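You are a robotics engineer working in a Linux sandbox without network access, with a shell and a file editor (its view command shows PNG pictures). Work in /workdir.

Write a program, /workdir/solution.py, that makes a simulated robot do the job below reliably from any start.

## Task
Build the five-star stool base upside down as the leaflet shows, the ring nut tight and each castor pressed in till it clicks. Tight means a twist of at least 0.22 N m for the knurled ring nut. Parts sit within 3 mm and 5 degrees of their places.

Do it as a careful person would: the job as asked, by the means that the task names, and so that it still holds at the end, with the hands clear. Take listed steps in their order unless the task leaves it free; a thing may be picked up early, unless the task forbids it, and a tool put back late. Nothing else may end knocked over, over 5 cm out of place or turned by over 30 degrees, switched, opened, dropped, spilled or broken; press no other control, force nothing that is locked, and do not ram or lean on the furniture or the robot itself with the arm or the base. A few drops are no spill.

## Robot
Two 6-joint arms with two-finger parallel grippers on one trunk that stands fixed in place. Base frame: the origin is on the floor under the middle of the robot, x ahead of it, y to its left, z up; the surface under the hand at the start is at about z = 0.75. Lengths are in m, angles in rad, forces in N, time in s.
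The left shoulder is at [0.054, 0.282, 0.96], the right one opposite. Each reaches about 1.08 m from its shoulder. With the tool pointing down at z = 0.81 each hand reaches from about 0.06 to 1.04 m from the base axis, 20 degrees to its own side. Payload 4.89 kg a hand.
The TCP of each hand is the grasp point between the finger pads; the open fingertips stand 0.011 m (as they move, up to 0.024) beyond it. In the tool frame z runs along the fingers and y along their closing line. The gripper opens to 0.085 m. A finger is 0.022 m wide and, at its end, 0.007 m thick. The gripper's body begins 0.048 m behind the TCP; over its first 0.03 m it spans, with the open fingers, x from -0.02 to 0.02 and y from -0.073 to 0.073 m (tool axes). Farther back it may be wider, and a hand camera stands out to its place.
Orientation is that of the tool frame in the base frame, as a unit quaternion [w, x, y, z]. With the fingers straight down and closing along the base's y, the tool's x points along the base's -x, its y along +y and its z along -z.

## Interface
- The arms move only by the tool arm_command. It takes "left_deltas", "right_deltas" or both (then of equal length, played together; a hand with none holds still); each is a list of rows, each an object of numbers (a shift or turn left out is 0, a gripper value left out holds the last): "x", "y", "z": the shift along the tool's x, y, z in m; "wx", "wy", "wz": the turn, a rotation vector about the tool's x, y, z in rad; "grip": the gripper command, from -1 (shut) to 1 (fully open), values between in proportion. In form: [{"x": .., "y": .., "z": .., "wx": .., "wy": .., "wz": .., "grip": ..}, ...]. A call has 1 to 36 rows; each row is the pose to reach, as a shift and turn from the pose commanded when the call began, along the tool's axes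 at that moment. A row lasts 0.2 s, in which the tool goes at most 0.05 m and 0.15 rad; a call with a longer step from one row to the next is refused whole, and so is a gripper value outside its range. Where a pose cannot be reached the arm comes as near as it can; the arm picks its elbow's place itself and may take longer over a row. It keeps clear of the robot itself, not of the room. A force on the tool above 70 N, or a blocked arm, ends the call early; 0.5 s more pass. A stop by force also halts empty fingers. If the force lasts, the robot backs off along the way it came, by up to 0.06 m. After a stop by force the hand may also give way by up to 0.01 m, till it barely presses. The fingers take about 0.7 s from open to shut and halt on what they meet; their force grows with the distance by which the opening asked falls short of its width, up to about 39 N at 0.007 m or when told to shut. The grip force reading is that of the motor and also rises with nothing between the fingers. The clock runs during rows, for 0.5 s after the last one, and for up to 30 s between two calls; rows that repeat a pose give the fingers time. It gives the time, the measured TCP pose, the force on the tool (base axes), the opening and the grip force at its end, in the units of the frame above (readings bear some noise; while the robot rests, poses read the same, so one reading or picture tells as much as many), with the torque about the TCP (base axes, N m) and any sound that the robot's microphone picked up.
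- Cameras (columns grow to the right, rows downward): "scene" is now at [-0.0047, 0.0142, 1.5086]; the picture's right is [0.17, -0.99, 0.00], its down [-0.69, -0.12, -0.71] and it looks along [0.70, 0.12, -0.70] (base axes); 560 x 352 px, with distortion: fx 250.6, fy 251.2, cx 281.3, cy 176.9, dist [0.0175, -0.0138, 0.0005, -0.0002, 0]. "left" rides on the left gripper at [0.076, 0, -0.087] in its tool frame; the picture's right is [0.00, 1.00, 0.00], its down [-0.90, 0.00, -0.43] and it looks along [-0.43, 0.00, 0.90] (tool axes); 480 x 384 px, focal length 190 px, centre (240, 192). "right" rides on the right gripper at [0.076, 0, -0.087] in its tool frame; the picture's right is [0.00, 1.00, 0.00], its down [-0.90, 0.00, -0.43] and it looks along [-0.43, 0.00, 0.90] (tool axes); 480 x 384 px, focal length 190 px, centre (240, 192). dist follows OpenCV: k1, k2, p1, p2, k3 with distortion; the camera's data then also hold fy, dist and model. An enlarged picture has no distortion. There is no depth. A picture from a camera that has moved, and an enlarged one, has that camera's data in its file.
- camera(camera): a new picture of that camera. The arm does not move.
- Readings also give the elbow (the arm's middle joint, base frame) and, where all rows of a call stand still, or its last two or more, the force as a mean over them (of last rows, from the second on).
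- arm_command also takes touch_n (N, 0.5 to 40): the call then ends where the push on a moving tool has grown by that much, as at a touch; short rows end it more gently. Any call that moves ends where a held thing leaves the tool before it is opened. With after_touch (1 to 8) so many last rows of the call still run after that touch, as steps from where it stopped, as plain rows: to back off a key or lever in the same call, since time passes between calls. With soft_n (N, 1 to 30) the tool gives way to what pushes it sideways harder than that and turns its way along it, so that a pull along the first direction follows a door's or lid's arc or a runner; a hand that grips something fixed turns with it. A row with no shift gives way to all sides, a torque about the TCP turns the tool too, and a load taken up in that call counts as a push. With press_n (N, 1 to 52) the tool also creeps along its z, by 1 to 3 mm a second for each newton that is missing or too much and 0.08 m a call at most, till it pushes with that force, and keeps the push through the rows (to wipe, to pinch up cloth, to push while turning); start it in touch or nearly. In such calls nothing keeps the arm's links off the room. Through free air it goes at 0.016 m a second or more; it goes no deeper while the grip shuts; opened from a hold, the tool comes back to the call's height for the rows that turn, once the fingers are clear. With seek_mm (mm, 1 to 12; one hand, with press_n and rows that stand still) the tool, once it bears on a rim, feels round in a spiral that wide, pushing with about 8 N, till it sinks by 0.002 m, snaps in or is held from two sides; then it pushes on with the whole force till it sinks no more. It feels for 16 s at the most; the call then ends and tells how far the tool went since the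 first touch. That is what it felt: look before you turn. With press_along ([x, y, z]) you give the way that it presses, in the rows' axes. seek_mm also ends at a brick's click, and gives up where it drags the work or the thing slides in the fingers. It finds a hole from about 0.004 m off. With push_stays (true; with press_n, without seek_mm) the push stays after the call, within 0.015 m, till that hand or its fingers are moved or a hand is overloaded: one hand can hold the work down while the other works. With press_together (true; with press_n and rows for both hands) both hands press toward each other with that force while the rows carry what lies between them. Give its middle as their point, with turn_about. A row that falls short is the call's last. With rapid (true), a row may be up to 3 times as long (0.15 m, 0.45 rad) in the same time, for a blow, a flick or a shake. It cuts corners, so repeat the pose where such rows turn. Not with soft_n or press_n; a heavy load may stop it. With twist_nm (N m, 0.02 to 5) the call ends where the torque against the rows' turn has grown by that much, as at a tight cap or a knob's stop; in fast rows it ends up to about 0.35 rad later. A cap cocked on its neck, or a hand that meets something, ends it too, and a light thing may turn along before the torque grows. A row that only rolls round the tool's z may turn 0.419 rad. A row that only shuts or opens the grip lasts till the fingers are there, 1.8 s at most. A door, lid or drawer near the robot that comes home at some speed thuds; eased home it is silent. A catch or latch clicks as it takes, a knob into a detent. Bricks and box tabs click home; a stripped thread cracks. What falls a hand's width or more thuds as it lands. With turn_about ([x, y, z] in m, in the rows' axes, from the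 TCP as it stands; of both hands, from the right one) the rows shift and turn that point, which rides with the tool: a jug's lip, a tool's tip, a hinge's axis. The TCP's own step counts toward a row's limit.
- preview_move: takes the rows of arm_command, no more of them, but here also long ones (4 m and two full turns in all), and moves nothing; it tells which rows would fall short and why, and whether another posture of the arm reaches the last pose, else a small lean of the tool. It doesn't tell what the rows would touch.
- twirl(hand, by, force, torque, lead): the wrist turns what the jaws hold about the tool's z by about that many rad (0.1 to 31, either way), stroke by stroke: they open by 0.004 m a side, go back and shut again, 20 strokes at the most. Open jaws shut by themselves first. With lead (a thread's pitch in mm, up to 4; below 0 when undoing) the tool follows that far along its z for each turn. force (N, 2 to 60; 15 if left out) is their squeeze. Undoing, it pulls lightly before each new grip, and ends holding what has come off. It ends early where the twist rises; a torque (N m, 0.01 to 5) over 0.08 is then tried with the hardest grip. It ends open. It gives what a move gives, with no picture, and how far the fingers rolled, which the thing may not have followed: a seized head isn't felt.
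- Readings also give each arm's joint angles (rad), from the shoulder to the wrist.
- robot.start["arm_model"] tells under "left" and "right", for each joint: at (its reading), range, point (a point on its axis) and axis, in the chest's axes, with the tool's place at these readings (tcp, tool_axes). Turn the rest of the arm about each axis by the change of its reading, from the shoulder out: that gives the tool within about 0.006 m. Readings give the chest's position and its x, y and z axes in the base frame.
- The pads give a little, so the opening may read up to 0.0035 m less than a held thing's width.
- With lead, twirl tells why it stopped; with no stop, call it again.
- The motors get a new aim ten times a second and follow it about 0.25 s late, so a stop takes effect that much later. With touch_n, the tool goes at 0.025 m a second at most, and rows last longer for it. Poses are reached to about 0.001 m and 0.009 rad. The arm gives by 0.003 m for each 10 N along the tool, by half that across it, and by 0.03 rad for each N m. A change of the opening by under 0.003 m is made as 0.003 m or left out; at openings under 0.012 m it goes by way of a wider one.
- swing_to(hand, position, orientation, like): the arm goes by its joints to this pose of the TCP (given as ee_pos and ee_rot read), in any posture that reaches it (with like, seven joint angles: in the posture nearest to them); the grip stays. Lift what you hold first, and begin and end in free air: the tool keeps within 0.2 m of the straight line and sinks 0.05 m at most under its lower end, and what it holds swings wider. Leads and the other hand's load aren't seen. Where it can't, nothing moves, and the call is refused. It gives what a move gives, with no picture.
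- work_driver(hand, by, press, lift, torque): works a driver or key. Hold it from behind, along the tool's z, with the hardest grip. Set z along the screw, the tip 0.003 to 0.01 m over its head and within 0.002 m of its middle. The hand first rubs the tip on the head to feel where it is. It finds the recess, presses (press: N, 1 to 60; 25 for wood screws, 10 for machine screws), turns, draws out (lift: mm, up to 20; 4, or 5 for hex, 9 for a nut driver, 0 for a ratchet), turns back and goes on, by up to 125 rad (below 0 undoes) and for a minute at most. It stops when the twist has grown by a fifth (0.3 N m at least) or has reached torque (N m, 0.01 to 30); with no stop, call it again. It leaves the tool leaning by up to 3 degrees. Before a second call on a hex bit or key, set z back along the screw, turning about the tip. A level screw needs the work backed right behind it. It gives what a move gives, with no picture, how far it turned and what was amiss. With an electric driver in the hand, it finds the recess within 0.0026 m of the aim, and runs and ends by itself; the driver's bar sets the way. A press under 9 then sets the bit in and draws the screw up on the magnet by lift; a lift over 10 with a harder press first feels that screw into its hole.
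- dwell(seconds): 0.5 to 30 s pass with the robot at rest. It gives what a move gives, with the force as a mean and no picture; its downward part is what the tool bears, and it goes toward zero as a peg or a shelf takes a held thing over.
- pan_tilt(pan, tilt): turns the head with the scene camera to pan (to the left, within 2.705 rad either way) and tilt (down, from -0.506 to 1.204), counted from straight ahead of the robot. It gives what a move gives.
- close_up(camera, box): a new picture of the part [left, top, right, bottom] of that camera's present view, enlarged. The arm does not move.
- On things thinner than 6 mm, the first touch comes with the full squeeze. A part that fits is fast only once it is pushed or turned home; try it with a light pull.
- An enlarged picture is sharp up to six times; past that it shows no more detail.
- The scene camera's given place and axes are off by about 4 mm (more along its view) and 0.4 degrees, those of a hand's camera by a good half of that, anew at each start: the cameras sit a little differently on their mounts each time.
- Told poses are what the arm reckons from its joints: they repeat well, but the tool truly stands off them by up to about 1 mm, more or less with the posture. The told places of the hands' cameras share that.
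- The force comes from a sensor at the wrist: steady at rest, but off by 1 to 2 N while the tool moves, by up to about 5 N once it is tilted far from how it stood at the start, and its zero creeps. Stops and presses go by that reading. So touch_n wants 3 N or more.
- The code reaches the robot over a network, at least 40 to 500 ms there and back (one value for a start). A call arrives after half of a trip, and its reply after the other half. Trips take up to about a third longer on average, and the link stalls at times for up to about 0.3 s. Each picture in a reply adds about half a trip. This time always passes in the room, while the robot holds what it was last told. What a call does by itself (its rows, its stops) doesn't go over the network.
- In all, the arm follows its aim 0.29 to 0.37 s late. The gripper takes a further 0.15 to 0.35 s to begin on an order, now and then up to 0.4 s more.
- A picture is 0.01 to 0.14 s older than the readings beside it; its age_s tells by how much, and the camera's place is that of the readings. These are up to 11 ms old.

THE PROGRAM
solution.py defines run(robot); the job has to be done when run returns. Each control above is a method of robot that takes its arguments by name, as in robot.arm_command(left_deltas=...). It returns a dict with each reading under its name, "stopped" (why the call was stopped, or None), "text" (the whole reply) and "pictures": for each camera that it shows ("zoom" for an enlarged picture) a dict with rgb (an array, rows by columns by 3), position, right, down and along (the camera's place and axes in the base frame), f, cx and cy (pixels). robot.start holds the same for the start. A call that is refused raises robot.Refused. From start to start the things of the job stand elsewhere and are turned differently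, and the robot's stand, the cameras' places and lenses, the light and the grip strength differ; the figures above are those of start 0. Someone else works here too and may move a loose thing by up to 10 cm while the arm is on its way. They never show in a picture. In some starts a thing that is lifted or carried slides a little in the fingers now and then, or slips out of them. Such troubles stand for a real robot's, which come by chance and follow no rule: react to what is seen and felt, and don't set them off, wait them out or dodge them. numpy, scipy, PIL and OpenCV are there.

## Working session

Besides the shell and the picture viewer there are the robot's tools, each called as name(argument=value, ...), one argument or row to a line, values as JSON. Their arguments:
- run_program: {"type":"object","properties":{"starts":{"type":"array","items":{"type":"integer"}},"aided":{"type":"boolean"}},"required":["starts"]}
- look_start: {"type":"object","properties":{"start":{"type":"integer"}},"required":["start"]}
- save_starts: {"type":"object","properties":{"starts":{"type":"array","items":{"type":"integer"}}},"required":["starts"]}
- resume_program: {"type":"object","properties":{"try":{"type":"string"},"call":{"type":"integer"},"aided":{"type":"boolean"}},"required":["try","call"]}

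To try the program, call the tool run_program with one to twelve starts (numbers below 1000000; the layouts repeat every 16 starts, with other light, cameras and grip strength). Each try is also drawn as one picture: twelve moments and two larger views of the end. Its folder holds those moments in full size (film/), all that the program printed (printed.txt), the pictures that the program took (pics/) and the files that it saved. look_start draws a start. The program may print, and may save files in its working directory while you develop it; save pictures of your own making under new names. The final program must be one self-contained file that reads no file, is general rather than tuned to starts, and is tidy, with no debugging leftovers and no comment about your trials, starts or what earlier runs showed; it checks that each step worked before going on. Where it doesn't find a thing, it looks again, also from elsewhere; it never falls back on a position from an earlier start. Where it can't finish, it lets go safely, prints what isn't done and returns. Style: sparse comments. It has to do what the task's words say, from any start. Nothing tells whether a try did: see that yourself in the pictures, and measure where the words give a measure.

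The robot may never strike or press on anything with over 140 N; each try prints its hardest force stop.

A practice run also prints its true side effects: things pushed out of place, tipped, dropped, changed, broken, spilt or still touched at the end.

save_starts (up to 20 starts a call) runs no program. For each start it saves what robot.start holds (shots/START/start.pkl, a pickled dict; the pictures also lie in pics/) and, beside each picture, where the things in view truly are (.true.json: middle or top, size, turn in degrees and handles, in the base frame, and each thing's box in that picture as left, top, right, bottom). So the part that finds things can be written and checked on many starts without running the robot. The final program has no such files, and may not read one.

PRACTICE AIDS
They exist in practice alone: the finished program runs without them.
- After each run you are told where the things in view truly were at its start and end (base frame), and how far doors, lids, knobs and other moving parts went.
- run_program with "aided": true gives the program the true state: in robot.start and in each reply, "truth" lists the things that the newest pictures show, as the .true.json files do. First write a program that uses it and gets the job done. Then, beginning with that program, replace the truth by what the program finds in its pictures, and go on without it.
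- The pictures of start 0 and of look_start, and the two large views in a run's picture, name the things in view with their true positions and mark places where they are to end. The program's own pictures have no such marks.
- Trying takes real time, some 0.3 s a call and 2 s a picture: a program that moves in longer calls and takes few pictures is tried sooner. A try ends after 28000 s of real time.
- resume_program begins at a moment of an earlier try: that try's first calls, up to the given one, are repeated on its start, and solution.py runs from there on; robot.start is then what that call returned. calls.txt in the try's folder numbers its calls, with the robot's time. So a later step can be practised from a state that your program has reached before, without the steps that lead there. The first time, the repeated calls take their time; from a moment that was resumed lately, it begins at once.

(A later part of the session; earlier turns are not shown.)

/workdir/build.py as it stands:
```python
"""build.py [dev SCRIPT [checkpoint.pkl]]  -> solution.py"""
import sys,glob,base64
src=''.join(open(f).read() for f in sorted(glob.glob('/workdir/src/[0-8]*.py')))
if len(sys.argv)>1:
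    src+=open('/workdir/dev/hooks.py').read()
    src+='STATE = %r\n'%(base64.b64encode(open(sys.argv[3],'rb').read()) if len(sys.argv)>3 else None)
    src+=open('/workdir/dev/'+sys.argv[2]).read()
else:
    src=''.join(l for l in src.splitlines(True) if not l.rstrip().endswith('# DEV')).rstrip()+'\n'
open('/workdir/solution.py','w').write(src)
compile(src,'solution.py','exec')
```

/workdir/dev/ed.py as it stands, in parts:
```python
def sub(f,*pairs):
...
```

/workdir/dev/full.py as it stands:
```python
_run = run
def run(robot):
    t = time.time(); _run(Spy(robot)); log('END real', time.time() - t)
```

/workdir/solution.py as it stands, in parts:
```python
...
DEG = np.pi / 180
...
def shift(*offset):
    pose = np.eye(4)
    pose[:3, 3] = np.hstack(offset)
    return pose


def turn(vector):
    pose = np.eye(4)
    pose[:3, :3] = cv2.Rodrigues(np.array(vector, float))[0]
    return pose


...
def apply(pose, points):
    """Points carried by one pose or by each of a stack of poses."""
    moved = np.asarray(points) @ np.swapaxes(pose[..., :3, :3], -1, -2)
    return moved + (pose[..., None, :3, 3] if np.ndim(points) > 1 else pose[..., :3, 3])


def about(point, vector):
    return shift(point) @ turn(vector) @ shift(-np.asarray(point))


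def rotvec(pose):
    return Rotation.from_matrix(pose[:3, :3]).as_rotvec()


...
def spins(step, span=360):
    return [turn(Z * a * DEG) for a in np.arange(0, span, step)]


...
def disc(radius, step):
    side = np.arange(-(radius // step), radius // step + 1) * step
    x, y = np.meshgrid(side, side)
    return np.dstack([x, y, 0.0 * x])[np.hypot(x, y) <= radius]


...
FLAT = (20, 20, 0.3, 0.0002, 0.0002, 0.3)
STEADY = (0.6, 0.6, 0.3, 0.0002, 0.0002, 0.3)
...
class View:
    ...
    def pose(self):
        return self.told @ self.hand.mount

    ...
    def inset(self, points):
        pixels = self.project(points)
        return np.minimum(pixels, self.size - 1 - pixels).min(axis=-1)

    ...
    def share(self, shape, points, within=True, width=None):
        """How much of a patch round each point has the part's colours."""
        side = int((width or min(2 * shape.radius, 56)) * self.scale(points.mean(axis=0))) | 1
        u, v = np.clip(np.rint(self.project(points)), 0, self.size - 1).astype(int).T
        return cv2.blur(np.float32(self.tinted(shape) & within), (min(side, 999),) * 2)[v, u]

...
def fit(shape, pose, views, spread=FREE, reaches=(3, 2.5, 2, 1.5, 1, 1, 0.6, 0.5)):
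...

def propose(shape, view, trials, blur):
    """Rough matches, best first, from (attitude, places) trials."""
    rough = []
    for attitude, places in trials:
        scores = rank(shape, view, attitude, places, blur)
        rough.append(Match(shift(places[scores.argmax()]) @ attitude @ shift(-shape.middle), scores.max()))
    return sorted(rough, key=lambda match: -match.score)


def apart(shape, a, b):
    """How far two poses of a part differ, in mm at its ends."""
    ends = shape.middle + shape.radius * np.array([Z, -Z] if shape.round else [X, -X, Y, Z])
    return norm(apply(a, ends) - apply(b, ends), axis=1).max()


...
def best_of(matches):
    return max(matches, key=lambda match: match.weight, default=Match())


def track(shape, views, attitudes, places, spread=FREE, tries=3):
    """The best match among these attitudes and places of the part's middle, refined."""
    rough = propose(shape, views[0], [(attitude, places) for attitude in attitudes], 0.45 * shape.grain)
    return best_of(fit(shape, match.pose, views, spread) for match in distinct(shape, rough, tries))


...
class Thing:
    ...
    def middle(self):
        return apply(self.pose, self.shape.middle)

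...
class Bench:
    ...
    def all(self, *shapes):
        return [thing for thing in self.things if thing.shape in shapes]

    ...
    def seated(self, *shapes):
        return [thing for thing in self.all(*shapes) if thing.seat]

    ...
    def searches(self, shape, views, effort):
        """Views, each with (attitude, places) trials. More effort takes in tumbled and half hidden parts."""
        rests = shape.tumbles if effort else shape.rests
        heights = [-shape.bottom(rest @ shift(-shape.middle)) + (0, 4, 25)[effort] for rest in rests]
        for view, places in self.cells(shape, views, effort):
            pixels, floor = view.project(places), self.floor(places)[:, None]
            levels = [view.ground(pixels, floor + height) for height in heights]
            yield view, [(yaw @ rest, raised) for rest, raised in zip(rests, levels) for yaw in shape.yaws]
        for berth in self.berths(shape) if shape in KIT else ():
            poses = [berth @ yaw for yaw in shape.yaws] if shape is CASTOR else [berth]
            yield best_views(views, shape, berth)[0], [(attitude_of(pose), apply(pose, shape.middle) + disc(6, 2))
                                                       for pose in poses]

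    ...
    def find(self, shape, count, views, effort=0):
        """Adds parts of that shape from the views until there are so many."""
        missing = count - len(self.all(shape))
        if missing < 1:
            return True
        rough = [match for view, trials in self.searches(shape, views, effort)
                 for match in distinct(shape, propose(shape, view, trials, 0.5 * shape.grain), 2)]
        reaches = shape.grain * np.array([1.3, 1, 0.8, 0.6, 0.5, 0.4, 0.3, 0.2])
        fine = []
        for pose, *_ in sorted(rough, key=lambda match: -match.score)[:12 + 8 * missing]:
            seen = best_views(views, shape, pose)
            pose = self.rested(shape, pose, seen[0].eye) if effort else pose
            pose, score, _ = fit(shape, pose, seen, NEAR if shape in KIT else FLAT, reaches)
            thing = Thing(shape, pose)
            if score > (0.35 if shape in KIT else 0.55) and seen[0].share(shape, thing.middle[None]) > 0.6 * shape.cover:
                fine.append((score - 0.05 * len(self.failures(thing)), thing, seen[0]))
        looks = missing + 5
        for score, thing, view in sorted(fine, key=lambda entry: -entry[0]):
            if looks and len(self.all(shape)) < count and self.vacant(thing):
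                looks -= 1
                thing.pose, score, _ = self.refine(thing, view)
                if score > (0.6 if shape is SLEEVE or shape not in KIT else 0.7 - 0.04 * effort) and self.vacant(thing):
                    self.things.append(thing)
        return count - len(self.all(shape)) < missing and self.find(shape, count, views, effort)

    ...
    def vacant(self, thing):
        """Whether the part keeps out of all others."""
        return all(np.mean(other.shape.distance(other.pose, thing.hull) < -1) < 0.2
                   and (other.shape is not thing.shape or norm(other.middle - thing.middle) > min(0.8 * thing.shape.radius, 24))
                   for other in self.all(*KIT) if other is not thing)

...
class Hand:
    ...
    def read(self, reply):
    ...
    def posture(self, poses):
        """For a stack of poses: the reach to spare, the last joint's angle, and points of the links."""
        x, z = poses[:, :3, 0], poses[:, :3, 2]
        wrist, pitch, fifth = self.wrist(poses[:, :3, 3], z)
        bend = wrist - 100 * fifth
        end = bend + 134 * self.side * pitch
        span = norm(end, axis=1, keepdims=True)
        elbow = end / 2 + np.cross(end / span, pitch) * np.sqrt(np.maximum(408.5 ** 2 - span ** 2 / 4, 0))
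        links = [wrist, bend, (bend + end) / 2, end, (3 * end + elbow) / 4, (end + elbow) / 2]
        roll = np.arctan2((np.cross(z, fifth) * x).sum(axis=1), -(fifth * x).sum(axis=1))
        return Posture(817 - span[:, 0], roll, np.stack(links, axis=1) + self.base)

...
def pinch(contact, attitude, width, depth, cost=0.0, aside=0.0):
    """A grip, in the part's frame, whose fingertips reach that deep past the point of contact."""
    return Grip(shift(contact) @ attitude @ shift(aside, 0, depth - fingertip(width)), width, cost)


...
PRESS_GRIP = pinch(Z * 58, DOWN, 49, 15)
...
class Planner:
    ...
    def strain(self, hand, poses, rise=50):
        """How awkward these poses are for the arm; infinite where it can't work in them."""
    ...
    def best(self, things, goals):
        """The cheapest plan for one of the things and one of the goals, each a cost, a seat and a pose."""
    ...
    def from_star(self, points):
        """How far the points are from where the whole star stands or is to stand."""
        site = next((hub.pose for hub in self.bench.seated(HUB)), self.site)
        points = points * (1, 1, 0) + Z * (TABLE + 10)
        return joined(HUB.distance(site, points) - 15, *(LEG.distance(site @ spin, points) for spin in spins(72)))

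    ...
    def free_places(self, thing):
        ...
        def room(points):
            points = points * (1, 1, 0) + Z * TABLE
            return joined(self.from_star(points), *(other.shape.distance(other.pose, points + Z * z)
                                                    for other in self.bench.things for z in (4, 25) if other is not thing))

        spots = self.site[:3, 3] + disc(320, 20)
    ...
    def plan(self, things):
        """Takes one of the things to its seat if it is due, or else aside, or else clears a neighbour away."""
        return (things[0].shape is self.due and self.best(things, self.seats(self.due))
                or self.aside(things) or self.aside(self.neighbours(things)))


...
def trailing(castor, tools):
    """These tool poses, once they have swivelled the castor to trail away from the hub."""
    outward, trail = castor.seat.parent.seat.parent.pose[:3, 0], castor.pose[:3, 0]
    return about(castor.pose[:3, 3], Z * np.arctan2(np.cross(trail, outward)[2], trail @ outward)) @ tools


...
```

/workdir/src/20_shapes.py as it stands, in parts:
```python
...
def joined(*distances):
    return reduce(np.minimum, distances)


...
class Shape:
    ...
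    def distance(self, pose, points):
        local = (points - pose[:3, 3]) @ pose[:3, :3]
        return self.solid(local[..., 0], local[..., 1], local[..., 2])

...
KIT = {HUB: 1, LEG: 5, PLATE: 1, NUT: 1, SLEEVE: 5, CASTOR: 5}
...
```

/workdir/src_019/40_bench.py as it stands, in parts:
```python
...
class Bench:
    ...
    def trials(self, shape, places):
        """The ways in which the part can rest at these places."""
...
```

```bash
cd /workdir && sed -n 1501,1841p solution.py
```

```text
        hand = min(self.hands, key=lambda hand: norm(thing.middle - hand.base) + 150 * hand.parked)
        shape, count = thing.shape, len(self.bench.all(thing.shape))
        self.use(hand)
        self.view_from(hand, thing.middle + (-110, 0, 330), thing.middle)
        self.bench.things.remove(thing)
        views = [hand.look(thing.middle + disc(130 + shape.radius, 20))]
        require(any(self.bench.find(shape, count, views, effort) for effort in range(3)),
                f'a {shape.name} is not where it was')
        return self.bench.things[-1]

    def calibrate(self, hand, shape):
        """Finds how the camera sits on its mount, from views of one part from several sides."""
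        things = require(self.bench.loose(shape), f'a {shape.name} was not found')
        thing = min(things, key=lambda it: norm(it.middle - hand.base) + 300 * len(self.bench.failures(it)))
        views, poses = [], []
        self.use(hand)
        self.bench.mishaps.append(shift(thing.middle))
        for yaw, tilt in (100, 10), (0, 20), (-100, 10), (0, -15):
            tool = shift(thing.middle) @ turn(Z * yaw * DEG) @ tilted(tilt) @ shift(-FOCUS)
            self.travel(hand, self.planner.eased(hand, tool, thing.middle), OPEN)
            views.append(hand.look(around(thing.middle, thing.shape.radius + 10)))
            require(self.measure(thing, views[-1]), f'a {thing.shape.name} is not where it was')
            poses.append(thing.pose)
        match = fit_mount(shape, poses, views)
        if match.score < 0.8:
            hand.mount = np.eye(4)
            raise Setback('the views do not agree')
        hand.calibrated = True
        self.bench.mishaps.pop()

    # handling

    def approach(self, things):
        """Brings a hand over one of the things, and gives the plan that a close look bears out."""
        plan = require(self.planner.plan(things) or self.planner.plan([self.search_near(things[0])]),
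                       f'no way to take a {things[0].shape.name}')
        for attempt in range(5):
            hand, thing = plan.hand, plan.thing
            self.use(hand)
            self.bench.mishaps.append(thing.pose @ plan.grip.pose)
            self.travel(hand, lifted(thing.pose @ plan.grip.pose, 55), plan.opening)
            if seen := self.inspect(hand, thing) and self.bench.vacant(thing):
                self.bench.mishaps.pop()
            else:
                thing = self.search_near(thing)
            plan = require(self.planner.plan([thing]), f'no way to take a {thing.shape.name}')
            change = inv(hand.pose) @ lifted(thing.pose @ plan.grip.pose, 55)
            if seen and (plan.hand, plan.thing) == (hand, thing) and (norm(rotvec(change)) < 0.4 or attempt > 1):
                return plan
        raise Setback(f'a {things[0].shape.name} keeps moving')

    def grasp(self, hand, thing, tool, width, opening):
        if norm(rotvec(inv(hand.pose) @ tool)) > 0.4:
            self.travel(hand, lifted(tool, 50), opening)
        hand.move(lifted(tool, 48), gap=opening)
        require(hand.move(tool, touch_n=8) and hand.at(tool), f'the fingers did not get round a {thing.shape.name}')
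        hand.grip(0)
        require(abs(hand.gap - width) < 4.5, f'the fingers missed a {thing.shape.name}')

    def carry(self, things):
        plan = self.approach(things)
        hand, thing, grip = plan.hand, plan.thing, plan.grip
        self.bench.mishaps.append(thing.pose @ grip.pose)
        self.grasp(hand, thing, thing.pose @ grip.pose, grip.width, plan.opening)
        hand.load, hand.hold, hand.source = thing, inv(grip.pose), thing.pose
        require(hand.move(shift(Z * 24) @ hand.pose, pace=13), f'a {thing.shape.name} is stuck')
        if plan.seat:
            self.insert(plan)
        else:
            self.set_down(hand, plan.goal)
            if thing.shape is HUB:
                thing.seat, thing.home = Seat(None, plan.goal), True
            elif thing.shape is LEG:
                self.search_near(thing)
        self.bench.mishaps.pop()

    def set_down(self, hand, pose):
        """Lays the held part down, making up for how it has turned in the fingers as far as the arm can."""
        thing, shape = hand.load, hand.load.shape
        self.travel(hand, shift(Z * 20) @ pose @ inv(hand.hold))
        self.inspect(hand, thing)
        hand.hold = inv(hand.pose) @ thing.pose
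        for left in 0, 0.5, 1:
            goal = about(apply(pose, shape.middle), left * rotvec(thing.pose @ inv(pose))) @ pose
            tool = shift(Z * (shape.bottom(pose) - shape.bottom(goal))) @ goal @ inv(hand.hold)
            if np.isfinite(self.planner.effort(hand, tool[None], hand.gap, [thing])[0]):
                break
        hand.move(shift(Z * 8) @ tool)
        hand.move(shift(Z * -1.5) @ tool, touch_n=4)
        self.release(hand, hand.gap + 14)
        thing.pose = pose

    def line_up(self, hand, seat):
        """Sets the held part just over its seat, with both in one picture. Gives the pose that it is to reach.
        After the first look the part may hide its seat, so only small corrections of that are believed."""
        thing, parent = hand.load, seat.parent
        spread = STEADY if parent.shape is SLEEVE else FLAT
        for look in range(4):
            mouth = apply(parent.pose @ seat.place, Z * 20)
            view = hand.look(np.vstack([around(thing.middle, thing.shape.radius + 6),
                                        around(mouth, 30 if thing.shape in (SLEEVE, CASTOR) else 65)]))
            require(self.measure(thing, view), f'a {thing.shape.name} shifted in the fingers')
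            hand.hold = inv(hand.pose) @ thing.pose
            if look == 0:
                require(self.measure(parent, view, spread), f'the {parent.shape.name} is not where it was')
            else:
                pose, score, _ = self.bench.match(parent, view, spread)
                if score > 0.55 and norm(apply(pose @ seat.place, Z * 20) - mouth) < 1.5:
                    self.bench.displace(parent, pose)
            goal = parent.pose @ seat.place
            if thing.shape is not LEG:
                goal = shift(goal[:3, 3]) @ turn(bend(thing.pose[:3, 2], Z)) @ attitude_of(thing.pose)
            over = shift(Z * (thing.shape.stroke + 4)) @ goal
            close = apart(thing.shape, thing.pose, over) < 3
            require(hand.align(over @ inv(hand.hold)), f'a {thing.shape.name} could not be lined up')
            if close:
                break
        return goal

    @staticmethod
    def lower(hand, goal):
        """Lets the held part down gently. Tells whether it went in as far as the fingers can take it."""
        thing, weight = hand.load, hand.force[2]
        hand.move(shift(Z * (-6 if thing.shape is NUT else -10)) @ hand.pose, pace=3.5)
        if hand.force[2] - weight > 4:
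            return False
        for touch in 6, 7, 9:
            hand.move(shift(Z * (goal[2, 3] - thing.pose[2, 3] - 2)) @ hand.pose, touch_n=touch)
            if thing.pose[2, 3] - goal[2, 3] < thing.shape.proud:
                return True
        return False

    def insert(self, plan):
        hand, thing, shape, goal = plan.hand, plan.thing, plan.thing.shape, plan.goal
        above = shift(Z * (shape.stroke + 16))
        self.travel(hand, above @ goal @ inv(hand.hold))
        for nudge in 0, 0, 1.8, -1.8:
            goal = self.line_up(hand, plan.seat)
            if nudge:
                hand.move(shift(unit((goal - hand.pose @ hand.camera)[:2, 3]) * nudge, 0) @ hand.pose)
            if self.lower(hand, goal):
                break
            hand.move(above @ goal @ inv(hand.hold), pace=10)
        else:
            raise Setback(f'a {shape.name} would not go in')
        thing.seat, thing.home = plan.seat, shape is CASTOR and hand.clicked
        if plan.grip is PRESS_GRIP and not thing.home and self.planner.strain(hand, trailing(thing, hand.pose[None])) < 9:
            return self.press(hand, thing)
        self.release(hand, plan.grip.width + 10)
        if shape not in (NUT, CASTOR):
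            self.confirm(hand, thing, goal)

    def confirm(self, hand, thing, goal):
        """Checks by sight that the part sits fully down in its seat."""
        thing.pose = goal
        view = hand.look(around(thing.middle, thing.shape.radius + 12))
        seated, free = (self.bench.match(thing, view, spread) for spread in (FLAT, FREE))
        thing.home = (seated.score > max(0.55, free.score - 0.15) and apart(thing.shape, seated.pose, goal) < 5
                      and (free.score < seated.score + 0.04 or apply(free.pose, thing.shape.middle)[2] < thing.middle[2] + 2.5))
        thing.pose = seated.pose if thing.home else free.pose
        require_seated(thing, thing.home)

    def recheck(self, thing):
        """Takes a close look at a part that seems to sit in its seat."""
        hand, goal = self.left, thing.seat.parent.pose @ thing.seat.place
        tool = shift(apply(goal, thing.shape.middle) + Z * 70) @ turn(Z * len(self.bench.failures(thing))) @ DOWN
        self.use(hand)
        self.travel(hand, tool, OPEN)
        self.confirm(hand, thing, goal)

    def grip_nut(self, nut):
        """Takes the nut with the wrist wound back. Gives how far it will surely turn, and the idle twist reading."""
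        hand, plate, grip = self.left, nut.seat.parent, GRIPS[NUT][0]

        def start():
            tool = shift(nut.pose[:3, 3]) @ grip.pose
            return tool @ turn(Z * (hand.posture(tool[None]).roll[0] - 2.8))

        self.travel(hand, lifted(start(), 20), 72)
        view = hand.look(around(plate.middle + Z * 8, 56))
        require(self.measure(plate, view, FLAT), 'the base is not where it was')
        require_seated(nut, self.measure(nut, view))
        require(hand.align(start()), 'the fingers did not get round the nut')
        idle = hand.torque[2]
        hand.grip(0)
        require(abs(hand.gap - grip.width) < 4.5, 'the fingers missed the nut')
        return (nut.pose[2, 3] - plate.pose[2, 3] - 16.5) / LEAD, idle

    def run_down(self, nut):
        """Turns the nut stroke by stroke, slowly near the end, till it bears on the plate."""
        hand = self.left
        self.use(hand)
        for _ in range(8):
            free, _ = self.grip_nut(nut)
            quick, height = np.clip(free, 0.1, 5.2), hand.pose[2, 3]
            easy = screw(hand, quick, 0.14, twist_nm=0.25) and screw(hand, 5.3 - quick, 0.06, twist_nm=0.25)
            nut.pose = shift(Z * (hand.pose[2, 3] - height)) @ nut.pose
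            self.release(hand, 72)
            if free < 0.5 or not easy:
                return require(free < 7, 'the nut binds')
        raise Setback('the nut does not run down')

    def brace(self):
        """Sets the right hand's fingers loosely round a leg, so that the base can't turn along with the nut."""
        hand = self.right
        leg, grip, opening = require(self.planner.fork(hand), 'no way to hold the base')
        self.park(hand, False)
        self.travel(hand, lifted(leg.pose @ grip.pose, 55), opening)
        view = hand.look(around(leg.middle, LEG.radius + 12))
        pose, score, _ = self.bench.match(leg, view, LEVEL)
        if score > 0.5:
            hand.lower_sight(np.clip(pose[2, 3] - TABLE, -5, 5))
        require(self.measure(leg, view, FLAT, doubt=5), 'the base is not where it was')
        tool = leg.pose @ grip.pose
        hand.move(lifted(tool, 30))
        require(hand.move(tool, touch_n=8) and hand.at(tool), 'the fingers did not get round a leg')
        hand.grip(grip.width)

    def tighten(self, nut):
        """Runs the nut down, and turns it on in small steps till the twist stays high."""
        hand, twists = self.left, [0, 0]
        self.run_down(nut)
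        self.check_star()
        self.brace()
        _, idle = self.grip_nut(nut)
        screw(hand, 2.0, 0.02, twist_nm=0.15)
        while not nut.home and len(twists) < 30 and twists[-1] < 3 * TIGHT:
            screw(hand, 0.012, 0.02)
            twists.append(hand.torque[2] - idle)
            nut.home = min(twists[-3:]) > TIGHT
        self.let_go()
        require(nut.home, 'the nut is not tight')
        self.check_star()

    def regrip(self, castor):
        """Takes a castor that stands loose in its sleeve from straight above, and presses it."""
        hand, sleeve = self.left, castor.seat.parent
        self.use(hand)
        castor.pose = (shift(apply(sleeve.pose, Z * 6)) @ turn(bend(castor.pose[:3, 2], Z)) @ attitude_of(castor.pose))
        grips = np.array(spins(180)) @ PRESS_GRIP.pose
        tools = castor.pose @ grips
        first, last = (np.abs(hand.posture(poses).roll) > 2.85 for poses in (tools, trailing(castor, tools)))
        grip = grips[np.argmin(4 * first + 2 * last + (0, 1))]
        self.travel(hand, lifted(castor.pose @ grip, 55), 70)
        expected = castor.pose
        require_seated(castor, self.inspect(hand, castor, LEVEL) and norm(castor.pose[:3, 3] - expected[:3, 3]) < 10)
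        self.grasp(hand, castor, castor.pose @ grip, PRESS_GRIP.width, 70)
        hand.load, hand.hold = castor, inv(grip)
        self.press(hand, castor)

    def press(self, hand, castor):
        """Swivels the held castor to trail outward, and presses it till it clicks."""
        tool = trailing(castor, hand.pose)
        roll = hand.posture(tool[None]).roll[0]
        hand.move(*hand.route(tool @ turn(Z * (roll - np.clip(roll, -2.95, 2.95))))[3::3], twist_nm=0.3)
        depth = castor.seat.parent.pose[2, 3] + castor.seat.place[2, 3]
        for force in 12, 20, 26, 32, 38, 44, 50:
            hand.move(*[hand.pose] * 6, press_n=force)
            castor.home = hand.clicked
            if castor.home or castor.pose[2, 3] < depth - 9:
                break
        self.release(hand, 66)
        castor.pose[2, 3] = depth
        require(castor.home, 'a castor did not click')

    # the order of work

    def let_go(self):
        """Lays down whatever a hand holds, and draws the hands off."""
        for hand in self.hands:
            if hand.load and hand.gap > 5 and not hand.load.seat:
                self.set_down(hand, hand.source)
            elif hand.load or hand.pose[2, 3] < 950:
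                self.release(hand, hand.gap + 12)

    def take_stock(self):
        self.let_go()
        if not self.left.calibrated:
            self.survey({HUB: 1, CASTOR: 3})
            self.calibrate(self.right, CASTOR)
            self.calibrate(self.left, HUB)
            self.bench.things.clear()
        if self.bench.seated(HUB):
            self.check_star()
        self.survey(KIT)
        self.doubts = 0

    def advance(self, shape):
        """Takes the next step toward having all parts of that shape home."""
        bench, planner = self.bench, self.planner
        planner.due = shape
        if self.doubts:
            self.take_stock()
        for thing, seat in product(bench.loose(shape), bench.open_seats(shape)):
            if seems_seated(thing, seat) and len(bench.failures(thing)) < 2:
                thing.seat = seat
                bench.mishaps.append(shift(thing.middle))
        for thing in bench.seated(shape):
            if not thing.home:
                return {NUT: self.tighten, CASTOR: self.regrip}.get(shape, self.recheck)(thing)
        things = require(bench.loose(shape), f'a {shape.name} was not found')
        if shape is HUB:
            planner.choose_site()
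        self.carry(shape in (HUB, LEG) and planner.in_the_way() or things)

    def lacking(self, shape):
        return KIT[shape] - sum(thing.home for thing in self.bench.seated(shape))

    def build(self):
        for shape in KIT:
            setbacks = []
            for _ in range(50):
                lacking = self.lacking(shape)
                if not lacking or self.doubts > 7:
                    break
                try:
                    self.advance(shape)
                except (Setback, self.robot.Refused) as trouble:
                    print(f'Trying again: {trouble}.')
                    setbacks.append(lacking)
                    self.doubts = setbacks.count(lacking)
            if self.lacking(shape):
                break

    def finish(self):
        for _ in range(3):
            try:
                self.let_go()
                for hand in self.hands:
                    self.park(hand)
                return
            except (Setback, self.robot.Refused) as trouble:
                print(f'Trying again: {trouble}.')


def run(robot):
    job = Job(robot)
    job.build()
    job.finish()
    undone = [f'{job.lacking(shape)} x {shape.name}' for shape in KIT if job.lacking(shape)]
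    print('Not fitted: ' + ', '.join(undone) if undone else 'The base is built.')
```

```bash
cd /workdir && grep -n -E '^.{121,}$' src/*.py | cut -c1-200; cat dev/ed.py; tail -c 120 src/20_shapes.py | cat -A | tail -4; head -3 src/30_vision.py | cat -A
```

```text
src/30_vision.py:170:    return [best] + [view for view in views if view.hand is best.hand and view.f > 1.5 * best.f and view.inset(middle) > 0]
src/40_bench.py:138:            if score > (0.35 if shape in KIT else 0.55) and seen[0].share(shape, thing.middle[None]) > 0.6 * shape.cover:
src/40_bench.py:144:                log('  cand', effort, shape.name, thing.middle.round(), round(tilt_of(thing.pose) / DEG), round(score, 2))  # DEV
src/40_bench.py:170:            match = best_of(fit(shape, shift(step) @ thing.pose, [view], spread) for step in disc(5 * (spread is STEADY), 1.6))
src/40_bench.py:181:                   and (other.shape is not thing.shape or norm(other.middle - thing.middle) > min(0.8 * thing.shape.radius, 24))
src/40_bench.py:188:        match = best_of(track(shape, [view], shape.yaws, middle + spot + disc(45, 3), FLAT, 2) for spot in disc(125, 60))
src/50_arm.py:86:        origins, z, roll = (np.linspace(a, b, 3 * rows + 1) for a, b in (ends[:, :3, 3], ends[:, :3, 2], rolls[:, None]))
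src/60_plan.py:36:    yield from (pinch(Z * 11.75, spin @ turn(X * side * 90 * DEG), 23.5, 1, 2) for spin in spins(10) for side in (-1, 1))
src/60_plan.py:240:                                                    for other in self.bench.things for z in (4, 25) if other is not thing))
src/70_job.py:201:        log('carry', thing.shape.name, hand.name, 'cost', plan.cost, thing.middle, 'to', 'seat' if plan.seat else 'spot', plan.goal[:3, 3], 'tilts', 180 - tilt_of(thing.pose @ grip.p
src/70_job.py:290:        if plan.grip is PRESS_GRIP and not thing.home and self.planner.strain(hand, trailing(thing, hand.pose[None])) < 9:
src/70_job.py:302:                      and (free.score < seated.score + 0.04 or apply(free.pose, thing.shape.middle)[2] < thing.middle[2] + 2.5))
def sub(f,*pairs):
    f='/workdir/src/'+f
    import glob; f=glob.glob(f+'*')[0]
    s=open(f).read()
    for a,b in zip(pairs[::2],pairs[1::2]):
        if isinstance(a,tuple):
            assert s.count(a[0])==1,(f,a,s.count(a[0]))
            i=s.index(a[0]);j=s.index(a[1],i) if a[1] else len(s);s=s[:i]+b+s[j:];continue
        assert s.count(a)==1,(f,a,s.count(a))
        s=s.replace(a,b)
    open(f,'w').write(s)
CASTOR_BOARD = Board('castor board', 369, HOLDERS + [(-149 + 67.5 * k, 76.5, 5, 17.0) for k in range(5)])$
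$
$
$
# ---------------------------------------------------------------- vision$
$
Match = namedtuple('Match', 'pose score weight', defaults=(None, 0.0, 0.0))$
```

```bash
cd /workdir && cp -r src src_bak_035 && cd dev && cat > e1.py <<'EOF'
from ed import sub
s=open('/workdir/src/20_shapes.py').read().rstrip()+'\n\n\n'
open('/workdir/src/20_shapes.py','w').write(s)
sub('30',
"""    return [best] + [view for view in views if view.hand is best.hand and view.f > 1.5 * best.f and view.inset(middle) > 0]
""",
"""    return [best] + [view for view in views
                     if view.hand is best.hand and view.f > 1.5 * best.f and view.inset(middle) > 0]
""",
'def propose(shape, view, trials, blur):\n    """Rough matches, best first, from (attitude, places) trials."""',
'def propose(shape, view, guesses, blur):\n    """Rough matches, best first, from (attitude, places) guesses."""',
'for attitude, places in trials:','for attitude, places in guesses:')
sub('40',
"""            if score > (0.35 if shape in KIT else 0.55) and seen[0].share(shape, thing.middle[None]) > 0.6 * shape.cover:
""",
"""            if (score > (0.35 if shape in KIT else 0.55)
                    and seen[0].share(shape, thing.middle[None]) > 0.6 * shape.cover):
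""",
"""            match = best_of(fit(shape, shift(step) @ thing.pose, [view], spread) for step in disc(5 * (spread is STEADY), 1.6))
""",
"""            steps = disc(5 if spread is STEADY else 0, 1.6)
            match = best_of(fit(shape, shift(step) @ thing.pose, [view], spread) for step in steps)
""",
"""        return all(np.mean(other.shape.distance(other.pose, thing.hull) < -1) < 0.2
                   and (other.shape is not thing.shape or norm(other.middle - thing.middle) > min(0.8 * thing.shape.radius, 24))
""",
"""        spacing = min(0.8 * thing.shape.radius, 24)
        return all(np.mean(other.shape.distance(other.pose, thing.hull) < -1) < 0.2
                   and (other.shape is not thing.shape or norm(other.middle - thing.middle) > spacing)
""",
"""        match = best_of(track(shape, [view], shape.yaws, middle + spot + disc(45, 3), FLAT, 2) for spot in disc(125, 60))
""",
"""        match = best_of(track(shape, [view], shape.yaws, middle + spot + disc(45, 3), FLAT, 2)
                        for spot in disc(125, 60))
""",
"(attitude, places) trials. More","(attitude, places) guesses. More",
"for view, trials in self.searches","for view, guesses in self.searches",
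"propose(shape, view, trials, 0.5","propose(shape, view, guesses, 0.5")
sub('50',
"""        origins, z, roll = (np.linspace(a, b, 3 * rows + 1) for a, b in (ends[:, :3, 3], ends[:, :3, 2], rolls[:, None]))
""",
"""        origins, z, roll = (np.linspace(a, b, 3 * rows + 1)
                            for a, b in (ends[:, :3, 3], ends[:, :3, 2], rolls[:, None]))
""",
"""        bend = wrist - 100 * fifth
        end = bend + 134 * self.side * pitch
""",
"""        crook = wrist - 100 * fifth
        end = crook + 134 * self.side * pitch
""",
"links = [wrist, bend, (bend + end) / 2,","links = [wrist, crook, (crook + end) / 2,")
sub('60',
"""    yield from (pinch(Z * 11.75, spin @ turn(X * side * 90 * DEG), 23.5, 1, 2) for spin in spins(10) for side in (-1, 1))
""",
"""    for spin, side in product(spins(10), (-1, 1)):
        yield pinch(Z * 11.75, spin @ turn(X * side * 90 * DEG), 23.5, 1, 2)
""",
"""            return joined(self.from_star(points), *(other.shape.distance(other.pose, points + Z * z)
                                                    for other in self.bench.things for z in (4, 25) if other is not thing))
""",
"""            gaps = [other.shape.distance(other.pose, points + Z * z)
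                    for other in self.bench.things for z in (4, 25) if other is not thing]
            return joined(self.from_star(points), *gaps)
""")
sub('70',
"""        if plan.grip is PRESS_GRIP and not thing.home and self.planner.strain(hand, trailing(thing, hand.pose[None])) < 9:
""",
"""        if (plan.grip is PRESS_GRIP and not thing.home
                and self.planner.strain(hand, trailing(thing, hand.pose[None])) < 9):
""",
"""        thing.home = (seated.score > max(0.55, free.score - 0.15) and apart(thing.shape, seated.pose, goal) < 5
                      and (free.score < seated.score + 0.04 or apply(free.pose, thing.shape.middle)[2] < thing.middle[2] + 2.5))
""",
"""        rise = apply(free.pose, thing.shape.middle)[2] - thing.middle[2]
        thing.home = (seated.score > max(0.55, free.score - 0.15) and apart(thing.shape, seated.pose, goal) < 5
                      and (free.score < seated.score + 0.04 or rise < 2.5))
""",
"""        for left in 0, 0.5, 1:
            goal = about(apply(pose, shape.middle), left * rotvec(""",
"""        for share in 0, 0.5, 1:
            goal = about(apply(pose, shape.middle), share * rotvec(""")
EOF
python3 e1.py && cd .. && python3 build.py && awk 'length>120' solution.py | wc -l && python3 - <<'EOF'
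import ast,collections,re
src=open('/workdir/solution.py').read()
t=ast.parse(src)
names=collections.Counter(re.findall(r'[A-Za-z_][A-Za-z_0-9]*',src))
for n in ast.walk(t):
    if isinstance(n,(ast.FunctionDef,ast.ClassDef)) and names[n.name]<2: print('unused def',n.name)
    if isinstance(n,ast.Name) and isinstance(n.ctx,ast.Store) and names[n.id]<2: print('unused name',n.id)
    if isinstance(n,ast.Attribute) and isinstance(n.ctx,ast.Store) and names[n.attr]<2: print('unused attr',n.attr)
for f in ast.walk(t):
    if isinstance(f,ast.FunctionDef):
        st={n.id for n in ast.walk(f) if isinstance(n,ast.Name) and isinstance(n.ctx,ast.Store)}|{a.arg for a in f.args.args}
        ld={n.id for n in ast.walk(f) if isinstance(n,ast.Name) and isinstance(n.ctx,ast.Load)}
        d=st-ld-{'_','self'}
        if d: print(f.name,d)
print('\n\n\n\n' in src)
EOF
```

```text
0
False
```

```bash
cd /workdir && python3 build.py dev full.py
```

```text
(no output)
```

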